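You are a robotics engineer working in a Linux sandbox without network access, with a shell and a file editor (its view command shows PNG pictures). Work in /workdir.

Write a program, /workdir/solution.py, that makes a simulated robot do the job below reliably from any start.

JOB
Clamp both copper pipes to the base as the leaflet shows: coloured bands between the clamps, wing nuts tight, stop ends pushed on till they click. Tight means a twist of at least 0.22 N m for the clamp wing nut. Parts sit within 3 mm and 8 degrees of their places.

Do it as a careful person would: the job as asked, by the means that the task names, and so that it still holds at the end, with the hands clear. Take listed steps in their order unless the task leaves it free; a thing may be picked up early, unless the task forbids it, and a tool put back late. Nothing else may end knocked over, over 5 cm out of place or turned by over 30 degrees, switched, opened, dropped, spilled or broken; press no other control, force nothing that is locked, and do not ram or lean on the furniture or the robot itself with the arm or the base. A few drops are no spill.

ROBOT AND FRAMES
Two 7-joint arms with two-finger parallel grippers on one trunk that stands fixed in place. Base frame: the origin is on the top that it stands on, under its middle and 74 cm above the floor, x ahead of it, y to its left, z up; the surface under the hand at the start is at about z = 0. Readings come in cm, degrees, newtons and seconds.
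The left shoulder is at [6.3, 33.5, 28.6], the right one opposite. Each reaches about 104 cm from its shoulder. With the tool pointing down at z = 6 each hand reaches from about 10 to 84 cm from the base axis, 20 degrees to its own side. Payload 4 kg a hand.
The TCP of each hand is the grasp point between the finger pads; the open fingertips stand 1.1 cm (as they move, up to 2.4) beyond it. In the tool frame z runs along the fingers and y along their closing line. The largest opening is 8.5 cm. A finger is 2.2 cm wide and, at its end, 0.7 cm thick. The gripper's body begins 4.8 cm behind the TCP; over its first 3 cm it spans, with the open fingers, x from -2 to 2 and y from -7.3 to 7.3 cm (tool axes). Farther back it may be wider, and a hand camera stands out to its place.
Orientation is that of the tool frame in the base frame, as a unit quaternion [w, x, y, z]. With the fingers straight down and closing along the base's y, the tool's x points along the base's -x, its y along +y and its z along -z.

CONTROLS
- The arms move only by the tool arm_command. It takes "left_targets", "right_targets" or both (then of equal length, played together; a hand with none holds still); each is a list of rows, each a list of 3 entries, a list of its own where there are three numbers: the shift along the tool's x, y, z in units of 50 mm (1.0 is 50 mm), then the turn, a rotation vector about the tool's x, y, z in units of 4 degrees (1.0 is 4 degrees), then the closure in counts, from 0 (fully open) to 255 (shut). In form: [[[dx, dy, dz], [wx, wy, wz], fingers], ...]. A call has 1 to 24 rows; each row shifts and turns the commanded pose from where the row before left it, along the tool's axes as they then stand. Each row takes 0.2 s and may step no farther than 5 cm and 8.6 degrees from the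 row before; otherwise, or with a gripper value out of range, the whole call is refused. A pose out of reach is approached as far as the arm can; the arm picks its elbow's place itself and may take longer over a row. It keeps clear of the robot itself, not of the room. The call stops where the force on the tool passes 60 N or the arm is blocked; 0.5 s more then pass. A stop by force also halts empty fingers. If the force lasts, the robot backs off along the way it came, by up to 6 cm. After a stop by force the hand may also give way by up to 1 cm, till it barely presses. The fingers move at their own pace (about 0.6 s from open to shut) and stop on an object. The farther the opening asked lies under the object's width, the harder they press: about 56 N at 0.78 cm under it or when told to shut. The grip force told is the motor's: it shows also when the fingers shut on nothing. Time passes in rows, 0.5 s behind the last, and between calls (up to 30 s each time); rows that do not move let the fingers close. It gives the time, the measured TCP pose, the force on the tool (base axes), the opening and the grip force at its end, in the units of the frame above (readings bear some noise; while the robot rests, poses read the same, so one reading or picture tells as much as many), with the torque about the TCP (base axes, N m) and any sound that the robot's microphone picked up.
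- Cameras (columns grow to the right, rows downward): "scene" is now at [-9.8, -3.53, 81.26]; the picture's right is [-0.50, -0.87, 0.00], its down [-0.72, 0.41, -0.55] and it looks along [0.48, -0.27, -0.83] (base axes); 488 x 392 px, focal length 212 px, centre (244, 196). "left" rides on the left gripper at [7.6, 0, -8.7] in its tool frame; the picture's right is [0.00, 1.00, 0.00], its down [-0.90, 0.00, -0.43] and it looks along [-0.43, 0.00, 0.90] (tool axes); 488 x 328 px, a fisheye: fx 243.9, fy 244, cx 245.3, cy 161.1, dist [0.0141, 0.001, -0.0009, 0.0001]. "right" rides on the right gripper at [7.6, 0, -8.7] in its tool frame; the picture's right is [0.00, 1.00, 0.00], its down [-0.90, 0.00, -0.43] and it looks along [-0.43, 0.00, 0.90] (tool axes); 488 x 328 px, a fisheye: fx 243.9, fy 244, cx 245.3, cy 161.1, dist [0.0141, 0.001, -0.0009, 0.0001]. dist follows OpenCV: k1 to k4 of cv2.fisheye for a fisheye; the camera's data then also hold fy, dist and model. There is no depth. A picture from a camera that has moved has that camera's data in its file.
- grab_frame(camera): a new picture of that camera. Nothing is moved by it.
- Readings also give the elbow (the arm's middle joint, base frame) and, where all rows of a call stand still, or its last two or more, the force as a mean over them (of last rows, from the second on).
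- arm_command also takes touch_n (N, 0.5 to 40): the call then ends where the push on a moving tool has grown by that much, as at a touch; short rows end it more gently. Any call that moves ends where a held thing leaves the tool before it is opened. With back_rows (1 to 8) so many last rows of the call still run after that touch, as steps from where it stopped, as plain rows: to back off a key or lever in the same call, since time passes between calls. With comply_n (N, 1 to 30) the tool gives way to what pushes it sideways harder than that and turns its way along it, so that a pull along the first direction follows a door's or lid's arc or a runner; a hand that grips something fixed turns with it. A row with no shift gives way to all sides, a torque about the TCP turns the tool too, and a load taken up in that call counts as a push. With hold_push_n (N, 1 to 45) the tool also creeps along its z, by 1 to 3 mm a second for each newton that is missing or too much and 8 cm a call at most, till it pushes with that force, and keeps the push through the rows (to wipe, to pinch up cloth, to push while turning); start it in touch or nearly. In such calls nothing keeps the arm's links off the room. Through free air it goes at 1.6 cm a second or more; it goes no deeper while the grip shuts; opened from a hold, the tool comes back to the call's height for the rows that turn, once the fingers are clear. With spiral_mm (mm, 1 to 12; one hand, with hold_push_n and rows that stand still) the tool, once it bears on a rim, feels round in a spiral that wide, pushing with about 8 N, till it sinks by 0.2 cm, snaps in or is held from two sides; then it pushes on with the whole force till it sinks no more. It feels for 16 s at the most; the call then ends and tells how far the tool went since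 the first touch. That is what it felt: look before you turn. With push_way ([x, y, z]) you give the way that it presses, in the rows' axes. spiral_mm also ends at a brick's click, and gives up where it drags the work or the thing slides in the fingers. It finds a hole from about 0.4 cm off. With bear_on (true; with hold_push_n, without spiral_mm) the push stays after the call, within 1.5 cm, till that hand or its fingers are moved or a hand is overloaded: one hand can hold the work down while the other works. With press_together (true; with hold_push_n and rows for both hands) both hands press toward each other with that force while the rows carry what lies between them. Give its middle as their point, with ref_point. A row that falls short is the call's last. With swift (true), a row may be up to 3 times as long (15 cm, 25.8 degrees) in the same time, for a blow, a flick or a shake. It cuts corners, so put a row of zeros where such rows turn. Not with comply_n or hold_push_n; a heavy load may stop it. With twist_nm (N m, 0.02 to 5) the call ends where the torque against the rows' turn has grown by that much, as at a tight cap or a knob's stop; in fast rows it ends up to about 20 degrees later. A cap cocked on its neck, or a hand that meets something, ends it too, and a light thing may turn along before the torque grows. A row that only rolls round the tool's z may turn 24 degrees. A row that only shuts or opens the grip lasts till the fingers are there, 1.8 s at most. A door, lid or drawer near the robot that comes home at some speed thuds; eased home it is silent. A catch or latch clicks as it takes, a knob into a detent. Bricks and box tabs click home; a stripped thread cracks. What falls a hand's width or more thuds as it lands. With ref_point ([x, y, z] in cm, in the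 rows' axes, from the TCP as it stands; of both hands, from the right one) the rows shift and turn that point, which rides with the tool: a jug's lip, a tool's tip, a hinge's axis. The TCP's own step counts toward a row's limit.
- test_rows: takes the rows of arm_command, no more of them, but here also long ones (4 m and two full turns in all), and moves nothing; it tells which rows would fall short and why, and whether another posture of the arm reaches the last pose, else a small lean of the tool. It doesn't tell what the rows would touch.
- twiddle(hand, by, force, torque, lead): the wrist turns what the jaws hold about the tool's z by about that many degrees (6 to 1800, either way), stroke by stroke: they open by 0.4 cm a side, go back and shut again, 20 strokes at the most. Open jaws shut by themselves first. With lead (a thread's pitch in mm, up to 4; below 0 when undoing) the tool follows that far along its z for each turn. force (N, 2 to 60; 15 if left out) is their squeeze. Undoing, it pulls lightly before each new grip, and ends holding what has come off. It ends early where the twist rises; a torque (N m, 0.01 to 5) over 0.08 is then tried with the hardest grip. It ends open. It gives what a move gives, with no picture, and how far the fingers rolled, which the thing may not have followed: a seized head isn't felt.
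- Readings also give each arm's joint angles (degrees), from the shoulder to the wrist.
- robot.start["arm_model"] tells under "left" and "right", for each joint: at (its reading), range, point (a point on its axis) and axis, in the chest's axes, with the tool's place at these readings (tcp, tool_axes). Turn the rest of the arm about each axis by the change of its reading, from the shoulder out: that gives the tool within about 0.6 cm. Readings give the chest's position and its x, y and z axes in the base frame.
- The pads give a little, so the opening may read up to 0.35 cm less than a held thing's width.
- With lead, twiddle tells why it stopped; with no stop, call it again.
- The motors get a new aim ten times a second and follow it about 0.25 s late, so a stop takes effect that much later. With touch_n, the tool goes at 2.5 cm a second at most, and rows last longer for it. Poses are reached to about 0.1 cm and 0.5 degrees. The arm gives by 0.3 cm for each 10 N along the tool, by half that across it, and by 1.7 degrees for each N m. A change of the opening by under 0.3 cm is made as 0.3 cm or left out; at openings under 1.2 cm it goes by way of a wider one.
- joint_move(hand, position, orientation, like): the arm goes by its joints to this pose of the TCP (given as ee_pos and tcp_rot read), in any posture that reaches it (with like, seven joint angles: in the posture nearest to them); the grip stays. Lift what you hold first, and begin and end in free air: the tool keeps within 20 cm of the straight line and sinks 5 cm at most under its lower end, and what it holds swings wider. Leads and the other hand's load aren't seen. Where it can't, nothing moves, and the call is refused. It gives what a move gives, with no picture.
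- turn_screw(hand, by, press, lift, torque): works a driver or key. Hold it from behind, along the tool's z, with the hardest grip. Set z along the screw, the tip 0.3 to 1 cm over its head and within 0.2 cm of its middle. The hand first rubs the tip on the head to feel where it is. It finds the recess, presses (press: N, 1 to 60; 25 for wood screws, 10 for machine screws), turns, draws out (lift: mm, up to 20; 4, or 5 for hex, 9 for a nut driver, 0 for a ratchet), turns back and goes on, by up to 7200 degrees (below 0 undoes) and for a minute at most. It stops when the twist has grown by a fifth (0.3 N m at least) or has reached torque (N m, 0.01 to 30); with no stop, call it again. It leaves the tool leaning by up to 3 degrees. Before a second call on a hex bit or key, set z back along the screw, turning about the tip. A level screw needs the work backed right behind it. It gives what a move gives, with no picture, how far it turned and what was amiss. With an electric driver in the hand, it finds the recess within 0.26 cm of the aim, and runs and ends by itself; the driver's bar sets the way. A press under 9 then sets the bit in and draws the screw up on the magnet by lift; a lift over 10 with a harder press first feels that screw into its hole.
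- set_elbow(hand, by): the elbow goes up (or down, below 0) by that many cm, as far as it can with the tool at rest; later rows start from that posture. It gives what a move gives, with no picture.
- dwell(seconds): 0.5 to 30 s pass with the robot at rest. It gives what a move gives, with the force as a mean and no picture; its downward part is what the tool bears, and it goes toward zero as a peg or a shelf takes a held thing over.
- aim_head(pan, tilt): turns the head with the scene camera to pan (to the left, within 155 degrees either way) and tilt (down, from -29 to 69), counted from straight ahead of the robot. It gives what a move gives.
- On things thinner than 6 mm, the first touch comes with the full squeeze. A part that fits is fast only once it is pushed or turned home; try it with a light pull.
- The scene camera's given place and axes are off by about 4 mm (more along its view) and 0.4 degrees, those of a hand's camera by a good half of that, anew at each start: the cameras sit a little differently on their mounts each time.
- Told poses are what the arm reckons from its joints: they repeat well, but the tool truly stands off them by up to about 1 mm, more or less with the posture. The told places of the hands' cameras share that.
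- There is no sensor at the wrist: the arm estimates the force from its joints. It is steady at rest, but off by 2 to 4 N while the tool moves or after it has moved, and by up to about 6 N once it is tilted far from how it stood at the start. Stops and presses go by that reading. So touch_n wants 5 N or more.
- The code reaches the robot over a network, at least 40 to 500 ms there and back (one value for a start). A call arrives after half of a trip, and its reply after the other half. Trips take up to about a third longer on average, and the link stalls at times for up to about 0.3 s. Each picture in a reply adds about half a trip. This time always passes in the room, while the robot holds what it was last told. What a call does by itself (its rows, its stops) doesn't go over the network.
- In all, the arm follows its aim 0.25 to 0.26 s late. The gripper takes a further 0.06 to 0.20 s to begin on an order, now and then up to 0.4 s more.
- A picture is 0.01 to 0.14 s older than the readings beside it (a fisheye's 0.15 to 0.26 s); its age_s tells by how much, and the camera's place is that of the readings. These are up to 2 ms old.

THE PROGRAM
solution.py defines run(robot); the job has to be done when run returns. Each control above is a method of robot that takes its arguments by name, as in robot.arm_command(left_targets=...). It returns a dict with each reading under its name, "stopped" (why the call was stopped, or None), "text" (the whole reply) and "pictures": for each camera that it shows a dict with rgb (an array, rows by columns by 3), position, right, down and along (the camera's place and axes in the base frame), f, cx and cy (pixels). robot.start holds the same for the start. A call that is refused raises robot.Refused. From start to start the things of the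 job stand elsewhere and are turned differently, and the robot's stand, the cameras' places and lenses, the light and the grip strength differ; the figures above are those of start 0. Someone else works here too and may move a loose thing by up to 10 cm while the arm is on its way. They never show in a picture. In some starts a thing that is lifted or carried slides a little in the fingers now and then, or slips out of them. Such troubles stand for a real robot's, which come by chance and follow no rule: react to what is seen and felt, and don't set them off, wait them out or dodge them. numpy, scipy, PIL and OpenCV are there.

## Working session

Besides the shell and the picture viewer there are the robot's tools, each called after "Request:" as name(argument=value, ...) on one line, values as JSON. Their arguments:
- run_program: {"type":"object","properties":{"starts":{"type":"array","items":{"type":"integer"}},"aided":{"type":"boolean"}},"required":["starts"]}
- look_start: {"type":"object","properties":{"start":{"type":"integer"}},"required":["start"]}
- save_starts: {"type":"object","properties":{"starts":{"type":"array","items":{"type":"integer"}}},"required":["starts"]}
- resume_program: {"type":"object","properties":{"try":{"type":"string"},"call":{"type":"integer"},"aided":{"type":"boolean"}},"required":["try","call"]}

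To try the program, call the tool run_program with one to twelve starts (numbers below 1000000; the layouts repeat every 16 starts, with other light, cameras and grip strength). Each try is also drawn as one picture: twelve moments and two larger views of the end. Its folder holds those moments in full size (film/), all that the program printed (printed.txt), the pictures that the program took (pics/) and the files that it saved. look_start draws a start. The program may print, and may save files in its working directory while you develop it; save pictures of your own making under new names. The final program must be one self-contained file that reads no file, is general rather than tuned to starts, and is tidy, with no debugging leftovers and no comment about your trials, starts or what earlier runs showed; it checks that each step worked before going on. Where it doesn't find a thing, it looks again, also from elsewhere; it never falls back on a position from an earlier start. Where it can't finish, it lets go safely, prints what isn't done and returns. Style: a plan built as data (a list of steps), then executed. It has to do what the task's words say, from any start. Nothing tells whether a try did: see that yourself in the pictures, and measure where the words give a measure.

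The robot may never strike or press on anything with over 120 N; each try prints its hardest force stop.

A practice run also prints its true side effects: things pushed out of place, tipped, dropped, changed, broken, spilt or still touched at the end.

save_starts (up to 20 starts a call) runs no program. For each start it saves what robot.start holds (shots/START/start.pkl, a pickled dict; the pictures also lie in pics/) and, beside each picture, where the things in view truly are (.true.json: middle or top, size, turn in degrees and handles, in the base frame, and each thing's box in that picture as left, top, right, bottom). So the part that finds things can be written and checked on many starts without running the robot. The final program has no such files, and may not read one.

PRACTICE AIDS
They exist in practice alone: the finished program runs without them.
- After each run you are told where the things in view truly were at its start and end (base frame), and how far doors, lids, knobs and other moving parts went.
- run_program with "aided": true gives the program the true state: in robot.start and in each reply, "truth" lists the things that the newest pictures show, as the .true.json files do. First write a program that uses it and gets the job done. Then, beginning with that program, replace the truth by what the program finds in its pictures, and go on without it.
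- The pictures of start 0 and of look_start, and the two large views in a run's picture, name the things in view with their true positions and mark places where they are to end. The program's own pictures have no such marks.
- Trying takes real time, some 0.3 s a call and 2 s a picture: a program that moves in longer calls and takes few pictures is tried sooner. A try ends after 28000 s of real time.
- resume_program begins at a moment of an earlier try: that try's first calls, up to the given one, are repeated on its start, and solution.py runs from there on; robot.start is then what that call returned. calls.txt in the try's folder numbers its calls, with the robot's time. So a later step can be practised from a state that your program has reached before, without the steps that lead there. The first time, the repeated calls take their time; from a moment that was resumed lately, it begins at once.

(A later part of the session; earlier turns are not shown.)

```bash
cd /workdir; cat src/e_arm.py src/f_bench.py
```

```text
# ---------------------------------------------------------------- arms and their room

class Mishap(Exception):
    """Something did not go as planned; the step may be tried again."""


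class Refusal(Mishap):
    """The robot would not do as told."""


class Setback(Mishap):
    """What the step before has done did not last."""


class Chain:
    """An arm's kinematics, for stacks of postures."""

    def __init__(self, model, chest):
        self.zero = np.array(model['at'], float)
        self.low, self.high = np.array(model['range'], float).T
        self.points = np.array(model['point']) + chest
        self.axes = unit(model['axis'])
        self.skews = np.array([np.cross(np.eye(3), axis) for axis in self.axes])
        self.tool = pose(np.array(model['tcp']) + chest, turn_of(np.transpose(model['tool_axes'])))
        self.spin = np.sign(self.axes[6] @ self.tool[:3, 2])

    def forward(self, postures):
        """The joints' points and axes and the tool's pose."""
        angles = np.radians(np.atleast_2d(postures) - self.zero)[:, :, None, None]
        frame = np.tile(np.eye(4), (len(angles), 1, 1))
        points, axes = np.empty((2, len(angles), 7, 3))
        for i, skew in enumerate(self.skews):
            rotation = frame[:, :3, :3]
            points[:, i], axes[:, i] = rotation @ self.points[i] + frame[:, :3, 3], rotation @ self.axes[i]
            rotation = rotation @ (np.eye(3) + np.sin(angles[:, i]) * skew + (1 - np.cos(angles[:, i])) * (skew @ skew))
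            frame[:, :3, :3], frame[:, :3, 3] = rotation, points[:, i] - rotation @ self.points[i]
        return points, axes, frame @ self.tool

    def solve(self, goals, postures, swing=1.0, rounds=8):
        """Postures near the given ones that reach the goals, and which of them do."""
        postures = np.array(postures, float)
        weights = np.array([1, 1, swing, 1, 1, 1, 1])[:, None]
        for _ in range(rounds):
            points, axes, tools = self.forward(postures)
            error = np.hstack([(goals[:, :3, 3] - tools[:, :3, 3]) / 30, np.radians(turn_of(goals @ inv(tools)))])
            rates = np.concatenate([np.cross(axes, tools[:, None, :3, 3] - points) / 30, axes], 2)
            damping = (1e-5 + 0.05 * length(error) ** 2)[:, None, None] * np.eye(6)
            matrix = np.swapaxes(rates, 1, 2) @ (rates * weights) + damping
            postures += np.degrees((rates * weights) @ np.linalg.solve(matrix, error[..., None]))[..., 0]
        return postures, length(error) < 2e-3

    def postures(self, goals):
        """Elbow-up postures for the goals, each with the index of its goal."""
        seeds = grid(range(len(goals)), (0, -25, 25, -50, 50, -80, 80), (-60, 60))
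        index, swing, roll = seeds[:, 0].astype(int), seeds[:, 1], seeds[:, 2]
        goals = goals[index]
        wrist = goals[:, :3, 3] - length(self.tool[:3, 3] - self.points[5]) * goals[:, :3, 2] - self.points[1]
        postures = np.tile([0.0, 35, 0, 100, 0, 50, 0], (len(goals), 1))
        postures[:, 0] = np.sign(self.axes[0, 2]) * np.degrees(np.arctan2(wrist[:, 1], wrist[:, 0])) + swing / 2
        postures[:, 2], postures[:, 4] = swing, roll
        rest = inv(self.forward(postures)[2]) @ goals
        postures[:, 6] = self.spin * np.degrees(np.arctan2(rest[:, 1, 0] - rest[:, 0, 1], rest[:, 0, 0] + rest[:, 1, 1]))
        postures, reached = self.solve(goals, postures, swing=0.02, rounds=22)
        flipped = postures * (1, 1, 1, 1, 1, -1, 1) + (0, 0, 0, 0, 180, 0, 180)
        postures, index = wrap(np.vstack([postures, flipped])), np.tile(index, 2)
        keep = np.flatnonzero(np.tile(reached, 2) & (self.margin(postures) > 3))
        keep = keep[np.unique(np.c_[index, postures[:, (2, 5)] // 12][keep], axis=0, return_index=True)[1]]
        return postures[keep], index[keep]

    def margin(self, postures):
        return np.minimum(postures - self.low, self.high - postures).min(-1)

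    def spheres(self, postures, openings, load=()):
        """Centres and radii of spheres round the hand, its load, the forearm and (the last four) the upper arm."""
        hand = [(0, 0, -8.8, 4), (0, 0, -12, 4.2), (7.8, 0, -9.8, 2.4), (-4.6, 0, -13.5, 2.8),
                (5.5, -2.8, -15.5, 2.8), (5.5, 2.8, -15.5, 2.8), (0, 0, -17, 5), (0, 0, -23, 5)]
        for opening, side in itertools.product(openings, (-1, 1)):
            y, z = opening / 2, tip_reach(opening)
            hand += [(x, side * (y + 0.38), z - back, 0.4) for x in (-0.6, 0.6) for back in (0.4, 1.5, 2.6)]
            hand += [(0, side * (y + 1.4), z - 5, 1.6), (0, side * (2.3 + 0.7 * y), -5.4, 2.4)]
        hand = np.array(hand + list(load))
        points, _, tools = self.forward(postures)
        blend = np.array([[0, 0, 0, 1], [0, 1 / 3, 0, 2 / 3], [0, 2 / 3, 0, 1 / 3], [0, 1, 0, 0],
                          [0.2, 0.8, 0, 0], [0.4, 0.6, 0, 0], [0.58, 0.42, 0, 0]])
        centres = np.concatenate([apply(tools, hand[:, :3]), blend @ points[:, (1, 3, 4, 5)]], 1)
        return centres, np.r_[hand[:, 3], 6.2, 5.5, 5.5, 7, 6, 5.5, 5.5]


MAP = np.stack(np.meshgrid(np.arange(-20.0, 100), np.arange(-110.0, 111), [0.0], indexing='ij'), -1)[:, :, 0]
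BULKY_HEIGHT = 7.0


def cell_of(points):
    cells = np.clip(np.round(points[..., :2] - MAP[0, 0, :2]), 0, np.subtract(MAP.shape[:2], 1)).astype(int)
    return cells[..., 0], cells[..., 1]


def box(frame, low, high):
    low, high = np.array(low, float), np.array(high, float)
    return frame @ pose((low + high) / 2), (high - low) / 2


class Room:
    """What an arm has to keep clear of: boxes (pose, half size), bulky things on a map and the other arm's spheres."""

    def __init__(self, boxes, bulky, other):
        self.boxes = [(frame[None, :3, 3], inv(frame), half) for frame, half in boxes]
        self.to_bulky = ndimage.distance_transform_edt(~bulky) - 0.5
        self.other = other

    def gaps(self, centres):
        """How far each point is from the nearest thing."""
        points = centres.reshape(-1, 3)
        gaps = np.hypot(self.to_bulky[cell_of(points)], np.maximum(points[:, 2] - BULKY_HEIGHT, 0))
        gaps = np.minimum(gaps, (cdist(self.other[0], points) - self.other[1][:, None]).min(0) - 2)
        for middle, into, half in self.boxes:
            near = np.flatnonzero(cdist(middle, points)[0] < length(half) + 10)
            beyond = np.abs(apply(into, points[near])) - half
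            gaps[near] = np.minimum(gaps[near], length(np.maximum(beyond, 0)) + np.minimum(beyond.max(1), 0))
        return gaps.reshape(centres.shape[:-1])

    def way_out(self, part):
        """The shortest slide over the table (as a pose) that takes a part out from under whatever hangs over it."""
        shape, steps = part.kind.shape, np.arange(-8, 9)
        points = apply(part.pose, grid(*np.linspace(shape.low, shape.high, 5).T))
        shaft = np.vstack([points * (1, 1, 0) + Z * (points[:, 2].max() + rise) for rise in range(11)])
        for shift in sorted(grid(steps, steps, [0]), key=length):
            if self.gaps(shaft + shift).min() > (0.7 if shift.any() else 0.1):
                return pose(shift + 0.15 * Z * shift.any())
        return np.eye(4)

    def clearance(self, centres, radii):
        """The smallest gap for each posture's spheres."""
        gaps = self.gaps(centres)
        own = length(centres[:, :-7, None] - centres[:, None, -3:]) - radii[-3:] - 1
        gaps[:, :-7] = np.minimum(gaps[:, :-7], own.min(-1))
        return (gaps - radii).min(1)


class Link:
    """The robot with its newest readings and what it has heard."""

    def __init__(self, robot):
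        self.robot = robot
        self.readings = dict(robot.start)
        self.heard = ''

    def call(self, control, **arguments):
        try:
            reply = getattr(self.robot, control)(**arguments)
        except self.robot.Refused as refusal:
            raise Refusal(str(refusal))
        self.readings.update(reply)
        self.heard += str(reply.get('heard') or '')
        return reply


class Arm:
    """One arm with its gripper and camera.

    `held` is the part in its fingers, posed in the tool frame, and `origin` where it lay.
    `shunned` lists poses at which the arm has failed.
    """

    def __init__(self, link, name):
        self.link, self.name = link, name
        self.chain = Chain(link.readings['arm_model'][name], np.array(link.readings['chest position']))
        self.side = np.sign(self.chain.points[0, 1])
        self.mount = np.eye(4)
        self.closure = 0
        self.held = self.grasp = self.origin = None
        self.lost = False
        self.shunned = []

    def read(self, what):
        return np.array(self.link.readings[f'{self.name}_{what}'], float)

    @property
    def tool(self):
        rotation = Rotation.from_quat(np.roll(self.read('tcp_rot'), -1))
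        return pose(self.read('ee_pos'), np.degrees(rotation.as_rotvec()))

    @property
    def joints(self):
        return self.read('joint angles')

    @property
    def opening(self):
        return float(self.read('opening'))

    @property
    def twist(self):
        """The torque on the tool about the vertical."""
        return float(self.read('ft_torque')[2])

    def send(self, control, guarded=False, **arguments):
        """Give an order. Returns the reply; an unforeseen stop or a lost load is a mishap."""
        reply = self.link.call(control, **arguments)
        reason = reply.get('stopped')
        dropped = 'left the tool' in str(reason)
        self.lost |= dropped
        if dropped or (reason and not guarded):
            raise Mishap(reason)
        return reply

    def fail(self, goal, reason):
        self.shunned.append(goal)
        raise Mishap(reason)

    def play(self, steps, **guards):
        """Play steps (shift, turn) in the tool's axes, 0.2 s each. Returns the last reply."""
        rows = [[list(np.divide(shift, 5.0)), list(np.divide(turn, 4.0)), self.closure] for shift, turn in steps]
        for first in range(0, len(rows), 24):
            reply = self.send('arm_command', bool(guards), **{f'{self.name}_targets': rows[first:first + 24]}, **guards)
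            if reply.get('stopped'):
                break
        return reply

    def move(self, goal, pace=2.5, rest=0, **guards):
        """Move the tool straight to the goal, `pace` cm a step at most."""
        change = inv(self.tool) @ goal
        shift, turn = change[:3, 3], turn_of(change)
        count = int(max(length(shift) / pace, length(turn) / 7)) + 1
        steps = [(shift @ pose(turn=turn * i / count)[:3, :3] / count, turn / count) for i in range(count)]
        return self.play(steps + [(0 * X, 0 * X)] * rest, **guards)

    def touch(self, goal, force, pace=0.4):
        """Move toward the goal till something is touched. Tells whether something was."""
        return bool(self.move(goal, pace, touch_n=force).get('stopped'))

    def settle(self, goal, tolerance=0.04):
        """Move to the goal and correct what is left over."""
        for _ in range(5):
            self.move(goal, rest=2)
            distance, angle = apart(self.tool, goal)
            if distance < tolerance and angle < 0.6:
                return
        if distance > 0.3 or angle > 2:
            self.fail(goal, 'the arm falls short of its aim')

    def roll(self, angle, pace, advance=0.0, **guards):
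        """Turn the tool about its axis, `pace` degrees a step at most, and advance it along that axis."""
        count = int(np.ceil(abs(angle) / pace))
        return self.play([(Z * advance / count, Z * angle / count)] * count, **guards)

    def lift_elbow(self, height):
        """Bring an elbow that has sunk back up to this height."""
        if height - self.read('elbow')[2] > 4:
            self.send('set_elbow', True, hand=self.name, by=float(height - self.read('elbow')[2]))

    def grip(self, opening):
        self.closure = int(np.clip(round((8.5 - opening) * 30), 0, 255))
        self.play([(0 * X, 0 * X)])

    def wait(self, seconds):
        self.link.call('dwell', seconds=seconds)

    def look(self):
        self.wait(0.6)
        picture = self.link.call('grab_frame', camera=self.name)['pictures'][self.name]
        return View(picture, self.tool, self.opening, self.mount)

    def ease(self, ways, room, openings, roll=0.0):
        """For each way (a pose to travel to, then poses to move through): its cost and the posture to begin with.

        `roll` is a turn about the tool's axis for which the wrist has to have room at the end.
        """
        chain = self.chain
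        ways, copies = np.unique(np.round(ways, 5) + 0.0, axis=0, return_inverse=True)
        first, index = chain.postures(ways[:, 0])
        cost = (np.abs(first) @ (0, 0, 0.3, 0, 0.2, 0, 0.05) + 0.15 * np.abs(first - self.joints).max(1)
                + 40 * (first[:, 5] < 0) + 20 * np.maximum(0, -self.side * first[:, 0] - 95))
        for goal in self.shunned:
            distance, angle = apart(ways.reshape(-1, 4, 4), goal)
            cost += 400 * ((distance < 3) & (angle < 10)).reshape(len(ways), -1).any(1)[index]
        postures, strain = first.copy(), np.zeros(len(first))
        for goals in np.swapaxes(ways, 0, 1):
            rows = np.flatnonzero(np.isfinite(strain))
            if not len(rows):
                break
            postures[rows], reached = chain.solve(goals[index[rows]], postures[rows], rounds=5)
            now = postures[rows]
            margin = np.minimum(chain.margin(now), np.abs(now[:, (3, 5)]).min(1) - 5)
            margin = np.minimum(margin, chain.margin(now + chain.spin * roll * np.eye(7)[6]))
            gap = room.clearance(*chain.spheres(now, openings))
            extra = 4 * np.maximum(0, 18 - margin) + 2000 * np.maximum(0, -gap)
            strain[rows] = np.maximum(strain[rows], np.where(reached & (margin > 3) & (gap > -0.4), extra, np.inf))
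        costs, best = np.full(len(ways), np.inf), np.zeros((len(ways), 7))
        for row in np.argsort(-(cost + strain)):
            costs[index[row]], best[index[row]] = cost[row] + strain[row], first[row]
        return costs[copies.ravel()], best[copies.ravel()]

    def path(self, goal, room):
        """Postures from the present one to the goal, straight lines between which keep clear of the room."""
        start, chance = self.joints, np.random.default_rng(0)
        load = self.held.spheres() if self.held else ()

        def gaps(postures):
            return room.clearance(*self.chain.spheres(postures, [self.opening], load))

        def free(route):
            counts = np.abs(np.diff(route, axis=0)).max(1) // 3 + 3
            postures = np.vstack([np.linspace(a, b, int(n)) for a, b, n in zip(route, route[1:], counts)])
            near_ends = np.minimum(ends[0] + np.abs(postures - start).max(1) / 25, ends[1] + np.abs(postures - goal).max(1) / 25)
            return self.chain.margin(postures[1:]).min() > 0 and (gaps(postures) > np.minimum(2.0, near_ends - 0.6)).all()

        ends = gaps(np.array([start, goal]))
        routes = [np.array([start, goal])]
        for size in np.linspace(0.2, 1.5, 400):
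            vias = np.linspace(start, goal, chance.choice((3, 4)))
            vias[1:-1] += size * chance.normal((0, -10, 0, 0, 0, 0, 0), (20, 15, 10, 20, 15, 25, 40), vias[1:-1].shape)
            routes.append(vias)
        for route in sorted(routes, key=lambda route: length(np.diff(route, axis=0)).sum()):
            if free(route):
                return route
        self.fail(self.chain.forward(goal)[2][0], 'no free way for the arm')

    def travel(self, goal, posture, room):
        """Go through free air to the goal, in the given posture."""
        if np.abs(posture - self.joints).max() < 6:
            self.move(goal)
            return
        route = self.path(posture, room)
        stops = [stop for a, b in zip(route, route[1:])
                 for stop in np.linspace(a, b, int(np.abs(b - a)[:6].max() / 45) + 2)[1:]]
        for stop, tool in zip(stops, [*self.chain.forward(stops)[2][:-1], goal]):
            self.swing(tool, stop)

    def swing(self, goal, posture):
        orientation = np.roll(Rotation.from_matrix(goal[:3, :3]).as_quat(), 1)
        try:
            self.send('joint_move', hand=self.name, position=goal[:3, 3].tolist(), orientation=orientation.tolist(),
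                      like=posture.tolist())
        except Refusal as refusal:
            if np.abs(posture - self.joints).max() < 12:
                self.fail(goal, str(refusal))
            middle = (posture + self.joints) / 2
            self.swing(self.chain.forward(middle)[2][0], middle)
            self.swing(goal, posture)


# ---------------------------------------------------------------- what is known of the bench

FIXED = (0, 1)
SITE = np.array([5.0, 21.5])
SURE = 0.62


class Bench:
    """The base with the parts fitted to it (posed in its frame) and the loose parts.

    `bare` maps where the table was seen free, `field` where it is sure to be: among the things that lay on it.
    """

    def __init__(self):
        self.base = None
        self.fitted = []
        self.loose = []
        self.bare = np.zeros(MAP.shape[:2], bool)
        self.field = np.zeros(MAP.shape[:2], bool)
        self.fixtures = [box(np.eye(4), (-300, -300, -50), (300, 300, 0)), box(np.eye(4), (-4, -3, 6), (8, 3, 12.5)),
                         box(pose((-1, 0, 10), (0, -7, 0)), (-3.5, -3.5, 0), (3.5, 3.5, 80))]
        self.fixtures += [box(pose((*centre, 0), Z * angle), (-r - 1, -r / 2, 0), (r + 1, r / 2, height + 2))
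                          for r, centre, height in COLUMNS for angle in (0, 45, 90, 135)]

    def assembly(self, but=None):
        """The base and what is on it, as (shape, pose)."""
        return [(BASE_SHAPE, self.base)] + [(part.kind.shape, self.base @ part.pose) for part in self.fitted if part is not but]

    def in_stock(self, kind):
        return [part for part in self.loose if part.kind is kind and part.score > SURE]

    def within(self, points, half_size):
        """Whether the points lie over a rectangle about the base's middle."""
        return (np.abs(apply(inv(self.base), points)[..., :2]) < half_size).all(-1)

    def bulky(self):
        taken = ~self.bare
        if self.base is not None:
            taken &= ~self.within(MAP, (7.5, 11.5))
        return ndimage.binary_opening(taken, np.ones((7, 7)))

    def boxes(self, but=None, assembly=True):
        def around(part, frame):
            return box(frame @ part.pose, part.kind.shape.low - 0.2, part.kind.shape.high + 0.2)

        boxes = self.fixtures + [around(part, np.eye(4)) for part in self.loose if part is not but and part.score > SURE]
        if assembly and self.base is not None:
            boxes += [box(self.base, (-5.9, -10.1, 0), (5.9, 10.1, BASE_TOP))]
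            boxes += [box(self.base, (-0.5, y - 0.5, 0), (0.5, y + 0.5, STUD_TOP)) for y in (-STUD_Y, STUD_Y)]
            boxes += [around(part, self.base) for part in self.fitted]
        return boxes

    def note_fixtures(self):
        """Add the pipes' holders and the leaflet, which leans back behind the base, to what is kept clear of."""
        self.fixtures += [box(levelled(part.pose), (-5.5, -2.4, 0), (10, 2.4, 1.1))
                          for part in self.loose if part.kind in PIPES and part.score > SURE]
        things = [Part(BASE, self.base)] + [part for part in self.loose if part.score > 0.8]
        self.field = Delaunay(np.vstack([part.corners[:, :2] for part in things])).find_simplex(MAP[..., :2]) >= 0
        x, y = self.base[:2, 3]
        behind = self.bulky() & (MAP[..., 0] > x + 10) & (np.abs(MAP[..., 1] - y) < 11)
        columns = np.flatnonzero(behind.any(0))
        if len(columns) > 10:
            edge = MAP[behind.argmax(0)[columns], columns]
            slope, front = np.polyfit(edge[:, 1] - y, edge[:, 0], 1)
            foot = pose((front - 1, y, 0), Z * -np.degrees(np.arctan(slope)))
            self.fixtures.append(box(foot @ turned(y=35), (0, -33, 0), (20, 33, 34)))
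            self.bare |= (np.abs(apply(inv(foot), MAP)[..., :2] - (3, 0)) < (3, 33)).all(-1)

    def notice(self, view, near, within):
        """Bring the map, and the list of loose parts within a distance of a place, up to date from a view."""
        finder = Finder(view, [(TRUNK_SHAPE, np.eye(4))] + self.assembly())

        def look_up(image, points):
            pixels = np.clip(np.round(view.project(points)).astype(int), 0, view.size - 1)
            return image[pixels[..., 1], pixels[..., 0]]

        wood = finder.seen & ~grown(finder.tones != WOOD, 1)
        self.bare |= look_up(wood, MAP) & (length(MAP - view.camera[:3, 3]) < 1.8 * view.camera[2, 3])
        self.loose = [part for part in self.loose if length(part.centre[:2] - near[:2]) > within
                      or look_up(wood, (part.corners + part.corners.mean(0)) / 2).mean() < 0.8]
        found = finder.parts(LOOSE_KINDS, near, within)
        for part in found:
            rivals = [old for old in self.loose if length(old.corners.mean(0)[:2] - part.corners.mean(0)[:2]) < 2.4]
            if all(part.score > old.score - 0.05 for old in rivals):
                self.loose = [old for old in self.loose if old not in rivals] + [part]
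        return found

    def measure_base(self, view, others=()):
        others = [*others, *self.assembly()[1:]]
        spread = (0.3, 0.3, 0.1, 0, 0, 2)
        near = [(0.6, 0.15)] * 2 + [FIXED] * 3 + [(3, 1)]
        wide = [(12, 0.6)] * 2 + [FIXED] * 3 + [(24, 4)]
        level = levelled(self.base)
        base, support = track(view, BASE_SHAPE, level, near, spread, others)
        if support < 0.7:
            base = track(view, BASE_SHAPE, level, wide, spread, others)[0]
            base, support = track(view, BASE_SHAPE, base, near, spread, others)
        if support < 0.7:
            raise Mishap('the base is not seen where it was')
        self.base = base

    def free_spots(self, part, shoulder):
        """Places on the bare table, clear of the job's site and handy for an arm, the best first."""
        taken = (~self.bare & (length(MAP - part.centre) > 4)) | self.within(MAP, SITE + (2, 1))
        for other in self.loose:
            if other is not part:
                taken[cell_of(np.array(other.spheres()))] = True
        room = ndimage.distance_transform_edt(~taken)
        size = length(part.corners - part.centre).max()
        cost = (np.abs(length(MAP[..., :2] - shoulder[:2]) - 42) + 0.2 * length(MAP - self.base[:3, 3])
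                - 3 * np.minimum(room, size + 7))
        cost[(room < size + 3) | ~self.field] = np.inf
        spots = []
        while len(spots) < 2 and np.isfinite(cost.min()):
            spots.append(MAP[np.unravel_index(cost.argmin(), cost.shape)])
            cost[length(MAP - spots[-1]) < 12] = np.inf
        return spots
```

```bash
cd /workdir; cat src/g_handle.py
```

```text
# ---------------------------------------------------------------- fetching and carrying parts

FACING_BACK = turned(x=180)
CARRY_HEIGHT = 10.0


@dataclass
class Move:
    """One pick and place: the part's pose as it is taken, and as it is let go.

    `way_out` is a slide before it is lifted. `rest` is the pose that it comes to on the table in the end,
    or None if it goes to its place on the base.
    """
    arm: Arm
    grasp: Grasp
    start: np.ndarray
    posture: np.ndarray
    way_out: np.ndarray
    end: np.ndarray
    rest: np.ndarray = None


def gape(width):
    """The opening with which a thing of this width is approached and left."""
    return min(8.5, width + 1.4)


def viewpoint(tool):
    """Where the hand looks at a part from before it takes it."""
    return tool @ pose((1.5, 0, -8))


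def overhead(tool, kind, frame):
    """The tool's pose when the part that it holds at `frame` has been lifted to the height for carrying."""
    return raised(tool, CARRY_HEIGHT - apply(frame, kind.shape.corners)[:, 2].min())


class Handler:
    """Moves the arms about the bench, finds parts and brings them to where they can be fitted."""

    def __init__(self, robot):
        self.link = Link(robot)
        self.arms = [Arm(self.link, name) for name in ('left', 'right')]
        self.bench = Bench()
        self.missing = []
        self.parking = {}
        for arm in self.arms:
            tool = pose((28, 62 * arm.side, 30)) @ FACING_BACK
            postures = arm.chain.postures(tool[None])[0]
            self.parking[arm] = tool, postures[np.abs(postures[:, (2, 4)]).sum(1).argmin()]

    def other(self, arm):
        return self.arms[1 - self.arms.index(arm)]

    def room(self, arm, parked=False, **choice):
        """The arm's room, with the other arm as it stands or as it will when parked."""
        other = self.other(arm)
        centres, radii = other.chain.spheres(self.parking[other][1] if parked else other.joints, [8.5])
        return Room(self.bench.boxes(**choice), self.bench.bulky(), (centres[0], radii))

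    def park(self, arm):
        if length(arm.tool[:3, 3] - self.parking[arm][0][:3, 3]) > 3:
            arm.travel(*self.parking[arm], self.room(arm))

    def go(self, arm, ways, opening=None, roll=0.0, bias=0.0):
        """Travel to the beginning of the easiest of the ways; returns its index."""
        costs, postures = arm.ease(ways, self.room(arm, assembly=False), [opening or arm.opening], roll)
        best = np.argmin(costs + bias)
        if np.isinf(costs[best]):
            raise Mishap(f'a place is out of reach of the {arm.name} arm')
        arm.travel(ways[best][0], postures[best], self.room(arm))
        return best

    def handiest(self, ways):
        """The arm that does best on these ways, with the other one parked."""
        arm = min(self.arms, key=lambda arm: arm.ease(ways, self.room(arm, True, assembly=False), [8.5])[0].min()
                  + 0.5 * length(ways[0][0][:3, 3] - arm.chain.points[1]))
        self.park(self.other(arm))
        return arm

    # ---- looking

    def survey(self, arm, round_):
        """Views of one arm's half of the bench; each round takes them from elsewhere."""
        self.park(self.other(arm))
        arm.grip(8.5)
        stations = ((22, 60), (27, 36), (25, 12), (45, 12), (45, 36), (42, 60))
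        shift, height, heading = (((0, 0), 30, 0), ((5, -10), 22, 90), ((2, 8), 24, -90))[round_]
        for x, y in np.add(stations, shift):
            try:
                self.go(arm, [[pose((x, y * arm.side, height), Z * heading * arm.side) @ FACING_BACK]])
            except Mishap:
                continue
            yield arm.look()

    def take_in(self, view):
        return self.bench.notice(view, view.on_level(view.centre - (0, 50), 0), 0.75 * view.camera[2, 3])

    def calibrate(self, arm):
        """Find how the hand's camera sits, from views of the base between which only the wrist rolls."""
        self.park(self.other(arm))
        self.go(arm, [[pose(self.bench.base[:3, 3] + 15 * Z) @ FACING_BACK]])
        tool, posture, views = arm.tool, arm.joints, []
        for roll in np.array([110, 0, -110]) * (1 if posture[6] > 0 else -1):
            arm.swing(tool @ turned(z=arm.chain.spin * (roll - posture[6])), np.r_[posture[:6], roll])
            views.append(arm.look())
        self.bench.measure_base(views[1])
        base = self.bench.base
        for reaches in ((10, 7, 4), (3, 2, 1.5), (1.5, 1.5)):
            base = levelled(base)
            outlines = [Outline(view, BASE_SHAPE, base) for view in views]
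            change = fit(outlines, base, (1, 1, 0, 0.5, 0.5, 3, 0.3, 0.3, 1, 0.5, 0.5, 0.1), reaches=reaches)
            base, mount = nudged(base, change), inv(views[0].told) @ views[0].camera @ pose(change[6:9], change[9:])
            for view in views:
                view.camera = view.told @ mount
        if min(outline.support(base) for outline in outlines) < 0.7:
            raise Mishap('the views of the base do not agree')
        arm.mount, self.bench.base = mount, base

    def look_around(self):
        """Find the base, set the cameras right by it and list the loose parts."""
        for round_ in range(3):
            views = [(arm, view) for arm in self.arms for view in self.survey(arm, round_)]
            bases = [base for _, view in views for base in Finder(view).parts([BASE], view.camera[:3, 3], 45)]
            if any(base.score > 0.75 for base in bases):
                break
        else:
            raise Mishap('the base is not to be found')
        self.bench = Bench()
        self.bench.base = max(bases, key=lambda base: base.score).pose
        for arm in self.arms[::-1]:
            self.calibrate(arm)
        for arm, view in views:
            view.camera = view.told @ arm.mount
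            self.take_in(view)
        self.bench.note_fixtures()

    def views_of(self, place, distance=20):
        """Views of a place on the table from three sides."""
        for heading in (0, 120, -120):
            ways = [[pose((*place[:2], 0), Z * (heading + change)) @ FACING_BACK @ turned(y=lean) @ pose((-3, 0, -distance))]
                    for change in (0, 30, -30) for lean in (0, 25, -25)]
            try:
                arm = self.handiest(ways)
                arm.grip(8.5)
                self.go(arm, ways)
            except Mishap:
                continue
            yield arm.look()

    def search(self, kind, views):
        """Take in the views till one more part of this kind is known. Tells whether one is."""
        known = len(self.bench.in_stock(kind))
        for view in views:
            self.take_in(view)
            if len(self.bench.in_stock(kind)) > known:
                return True
        return False

    def find_missing(self):
        while self.missing:
            part = self.missing.pop()
            self.search(part.kind, self.views_of(part.centre))

    # ---- planning

    def holds(self, kind, frames, way, but, step=None):
        """Cost and posture of holding a part at each of the frames, by arm and grasp.

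        `way` makes the tool's poses from its pose at the part and the part's.
        """
        costs = np.full((len(frames), 2, len(kind.grasps)), np.inf)
        postures = np.zeros(costs.shape + (7,))
        rooms = [self.room(arm, True, but=but, assembly=step is None) for arm in self.arms]
        for width in {grasp.width for grasp in kind.grasps}:
            pairs = [(f, g) for f, frame in enumerate(frames) for g, grasp in enumerate(kind.grasps)
                     if grasp.width == width and (grasp.final or not step)
                     and frame[2] @ grasp.tool[:, 2] < -0.55 and abs(frame[2] @ grasp.tool[:, 1]) < 0.35]
            if not pairs:
                continue
            tools = np.array([frames[f] @ kind.grasps[g].tool for f, g in pairs])
            ways = [way(tool, frames[f]) for tool, (f, _) in zip(tools, pairs)]
            f, g = np.transpose(pairs)
            for a, (arm, room) in enumerate(zip(self.arms, rooms)):
                cost, postures[f, a, g] = arm.ease(ways, room, (width, gape(width)), step.roll if step else 0)
                costs[f, a, g] = cost + 0.5 * length(tools[:, :3, 3] - arm.chain.points[1])
                if step:
                    costs[f, a, g] += step.penalty(arm, tools, self.bench.base)
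        return costs, postures

    def plan(self, part, step=None, staged=True):
        """The first move that brings the part toward the step's place (without a step: to a free spot), and its cost."""
        kind = part.kind

        def taking(frames, out=np.eye(4)):
            frames = [frame @ symmetry for frame in frames for symmetry in kind.symmetries]
            costs, postures = self.holds(kind, frames, lambda tool, at: [viewpoint(tool), tool, overhead(out @ tool, kind, at)], part)
            return (costs + [grasp.penalty for grasp in kind.grasps]).reshape(-1, len(kind.symmetries), *costs.shape[1:]), postures

        def first_move(ends, rests, remaining):
            total = start[0][:, None] + remaining[None]
            s, e, a, g = np.unravel_index(total.argmin(), total.shape)
            frame = part.pose @ kind.symmetries[s]
            return Move(self.arms[a], kind.grasps[g], frame, postures[s, a, g], way_out, ends[e], rests[e]), total.min()

        way_out = self.room(self.arms[0], True, but=part).way_out(part)
        start, postures = taking([part.pose], way_out)
        if np.isinf(start.min()):
            return None, np.inf
        places, placing = [], np.zeros((0,) + start.shape[2:])
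        best = None, np.inf
        if step:
            places = [self.bench.base @ place for place in step.places]
            placing = self.holds(kind, places, lambda tool, at: step.way(tool, at, self.bench.base), part, step)[0]
            best = first_move(places, [None] * len(places), placing)
            if best[1] < 300 or not staged:
                return best

        stances = [(rest, rest) for rest in (kind.rests if step else [part.nearest_rest()])] + list(kind.tipping)
        arms = sorted(self.arms, key=lambda arm: start[0, :, self.arms.index(arm)].min())
        spots = [self.bench.free_spots(part, arm.chain.points[1]) for arm in arms]
        for spot in [spot for pair in itertools.zip_longest(*spots) for spot in pair if spot is not None]:
            stages = [(pose(spot, Z * heading) @ stance, pose(spot, Z * heading) @ rest)
                      for heading in range(0, 360, 45) for stance, rest in stances]
            ends, rests = zip(*stages)
            leaving = self.holds(kind, ends, lambda tool, at: [overhead(tool, kind, at), tool], part)[0] + 150
            remaining = leaving
            if step:
                retaking, remaining = taking(rests)[0].min(1), leaving + np.inf
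                for _ in range(3):
                    onward = np.concatenate([placing, remaining]).min(0)
                    remaining = leaving + (retaking + onward).min((1, 2), keepdims=True)
            best = min(best, first_move(ends, rests, remaining), key=lambda pair: pair[1])
            if np.isfinite(best[1]):
                break
        return best

    def choose(self, step):
        """The loose part that is best for the step."""
        bench, kind = self.bench, step.kind
        self.find_missing()
        if not bench.in_stock(kind):
            doubtful = sorted((part for part in bench.loose if part.kind is kind), key=lambda part: -part.score)[:3]
            views = [self.views_of(part.centre) for part in doubtful] + [self.survey(arm, i) for i in range(3) for arm in self.arms]
            if not self.search(kind, itertools.chain(*views)):
                raise Mishap(f'no {kind.name} is to be found')
        up = (bench.base @ step.places[0])[2, :3]

        def cost(part):
            direct = self.plan(part, step, staged=False)[1]
            return (min(direct, 400 + 100 * length(part.pose[2, :3] - up)) + 2000 * max(0, 0.75 - part.score)
                    - 60 * bench.within(part.corners, SITE).any())

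        parts = bench.in_stock(kind)
        return min(parts, key=cost) if len(parts) > 1 else parts[0]

    # ---- moving parts

    def inspect(self, arm, part):
        """Look at a part from close by; returns it as it is now. If its tones don't show it well, its edges may."""
        bench, view = self.bench, arm.look()
        bench.loose = [other for other in bench.loose if other is not part]
        found = [new for new in bench.notice(view, part.centre, 14) if new.kind is part.kind and new.score > SURE - 0.1]
        if not any(new.score > 0.7 and length(new.centre - part.centre) < 1.5 for new in found):
            ranges = [(0.9, 0.15)] * 2 + [FIXED] * 3 + [(9, 3)]
            frame, support = track(view, part.kind.shape, part.pose, ranges, ON_TABLE, bench.assembly(), np.eye(4))
            found = [Part(part.kind, frame, 0.7)] if support > 0.85 else found
        if not found:
            self.missing.append(part)
            arm.fail(arm.tool, f'the {part.kind.name} is not seen where it was')
        new = min(found, key=lambda new: length(new.centre - part.centre))
        if part.kind is CAP and not facing(view, new.pose) and new.pose[:3, 0] @ part.pose[:3, 0] < 0:
            new.pose = new.pose @ REVERSED
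        bench.loose = [other for other in bench.loose if length(other.centre - new.centre) > 1.5] + [new]
        return new

    def approach(self, move):
        arm = move.arm
        self.park(self.other(arm))
        arm.grip(gape(move.grasp.width))
        arm.travel(viewpoint(move.start @ move.grasp.tool), move.posture, self.room(arm))

    def take(self, part, step=None):
        """Take a loose part and lift it. Returns the move for which it was taken."""
        for attempt in range(5):
            move, cost = self.plan(part, step)
            if np.isinf(cost):
                if attempt:
                    part.score = min(part.score, SURE + 0.01)
                    raise Mishap(f'the {part.kind.name} cannot be taken as it lies')
                ways = [[pose(part.centre + 13 * Z, Z * heading) @ turned(y=lean) @ DOWN]
                        for heading in range(0, 360, 45) for lean in (0, 25)]
                arm = self.handiest(ways)
                self.go(arm, ways)
                part = self.inspect(arm, part)
                continue
            self.approach(move)
            part = self.inspect(move.arm, part)
            for frame in part.pose @ np.array(part.kind.symmetries):
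                if np.less(apart(frame, move.start), (0.8, 8)).all():
                    self.grab(move.arm, part, frame, move.grasp)
                    if move.way_out[2, 3]:
                        move.arm.move(move.way_out @ move.arm.tool, pace=0.7)
                    else:
                        move.arm.origin = frame
                    self.lift(move.arm)
                    return move
        raise Mishap(f'the {part.kind.name} looks different each time')

    def grab(self, arm, part, frame, grasp):
        tool = frame @ grasp.tool
        arm.move(tool @ pose(Z * -3.5))
        if arm.touch(tool, 12, pace=0.5):
            arm.fail(tool, f'the fingers met something on their way to the {part.kind.name}')
        arm.settle(tool, 0.07)
        arm.grip(grasp.width - 0.9)
        if not -0.45 < arm.opening - grasp.width < 0.25:
            arm.fail(tool, f'the fingers did not close on the {part.kind.name} as they should')
        arm.held, arm.grasp, arm.origin, arm.lost = Part(part.kind, inv(arm.tool) @ frame), grasp, None, False
        self.bench.loose = [other for other in self.bench.loose if other is not part]

    def lift(self, arm):
        arm.move(overhead(arm.tool, arm.held.kind, arm.tool @ arm.held.pose))

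    def measure_held(self, arm, view):
        """Find how the part sits in the fingers now. It counts as having slid only if that fits clearly better."""
        shape, frame = arm.held.kind.shape, view.tool @ arm.held.pose
        sight = inv(view.tool)[:3, :3] @ (frame - view.camera)[:3, 3]
        sight_axes = view.tool @ turned(y=np.degrees(np.arctan2(sight[0], sight[2])))
        steady = track(view, shape, frame, [FIXED] * 6, (0.2, 0.1, 0, 0, 0, 1), axes=sight_axes)
        if arm.held.kind is CAP and facing(view, steady[0]) < 0:
            arm.held.pose, arm.origin = arm.held.pose @ REVERSED, None
            raise Mishap('the stop end is held the wrong way round')
        ranges = [(2.4 if arm.held.kind in PIPES else 1.0, 0.12), (0.2, 0.1), (1.0, 0.12), FIXED, (20, 4), FIXED]
        slid = track(view, shape, frame, ranges, (0.2, 0.1, 0.2, 1, 3, 1), axes=view.tool)
        frame, support = slid if slid[1] > steady[1] + 0.07 else steady
        if support < 0.5:
            raise Mishap(f'the {arm.held.kind.name} is not seen in the fingers as it should be')
        arm.held.pose = inv(view.tool) @ frame

    def set_down(self, arm, ends, rests):
        """Put the held part on the table at the easiest of these poses."""
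        kind, width = arm.held.kind, arm.grasp.width
        tools = [end @ inv(arm.held.pose) for end in ends]
        best = self.go(arm, [[overhead(tool, kind, end), raised(tool, 0.5)] for tool, end in zip(tools, ends)], gape(width))
        arm.move(raised(tools[best], 2))
        if not arm.touch(raised(tools[best], -0.8), 6, pace=0.25):
            self.bench.field &= length(MAP - ends[best][:3, 3]) > 10
            raise Mishap(f'there is nothing under the {kind.name} to put it on')
        self.let_go(arm, gape(width))
        self.bench.loose.append(Part(kind, rests[best], 0.7))
        return self.bench.loose[-1]

    def let_go(self, arm, opening):
        arm.held = None
        arm.grip(opening)
        arm.move(raised(arm.tool, 8))

    def put_back(self, arm):
        """Put the held part back where it lay, or else on a free spot."""
        part = Part(arm.held.kind, arm.tool @ arm.held.pose)
        elsewhere = [pose(spot, Z * heading) @ part.nearest_rest()
                     for spot in self.bench.free_spots(part, arm.chain.points[1]) for heading in range(0, 360, 30)]
        for ends in ([] if arm.origin is None else [arm.origin], elsewhere):
            if arm.held and ends:
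                with contextlib.suppress(Mishap):
                    self.set_down(arm, ends, ends)
        if arm.held:
            arm.touch(raised(arm.tool, -arm.tool[2, 3]), 6)
            self.give_up(arm)

    def give_up(self, arm):
        """Leave the held part where it is; it will be looked for later."""
        self.missing.append(Part(arm.held.kind, arm.tool @ arm.held.pose))
        self.let_go(arm, gape(arm.grasp.width))

    def recover(self):
        """After a mishap: lift the hands clear and put down what they still hold."""
        for arm in self.arms:
            if arm.held and (arm.lost or arm.opening < arm.grasp.width - 0.6):
                self.missing.append(Part(arm.held.kind, arm.tool @ arm.held.pose))
                arm.held = None
            with contextlib.suppress(Mishap):
                if not arm.held and arm.tool[2, 3] < 12:
                    arm.grip(min(8.5, arm.opening + 1.2))
                high = raised(arm.tool, max(0.1, 14 - arm.tool[2, 3]))
                if arm.touch(high, 9 if arm.held else 25, pace=0.25) and arm.held:
                    self.give_up(arm)
                arm.lift_elbow(55)
        for arm in self.arms:
            if arm.held:
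                with contextlib.suppress(Mishap):
                    self.put_back(arm)
```

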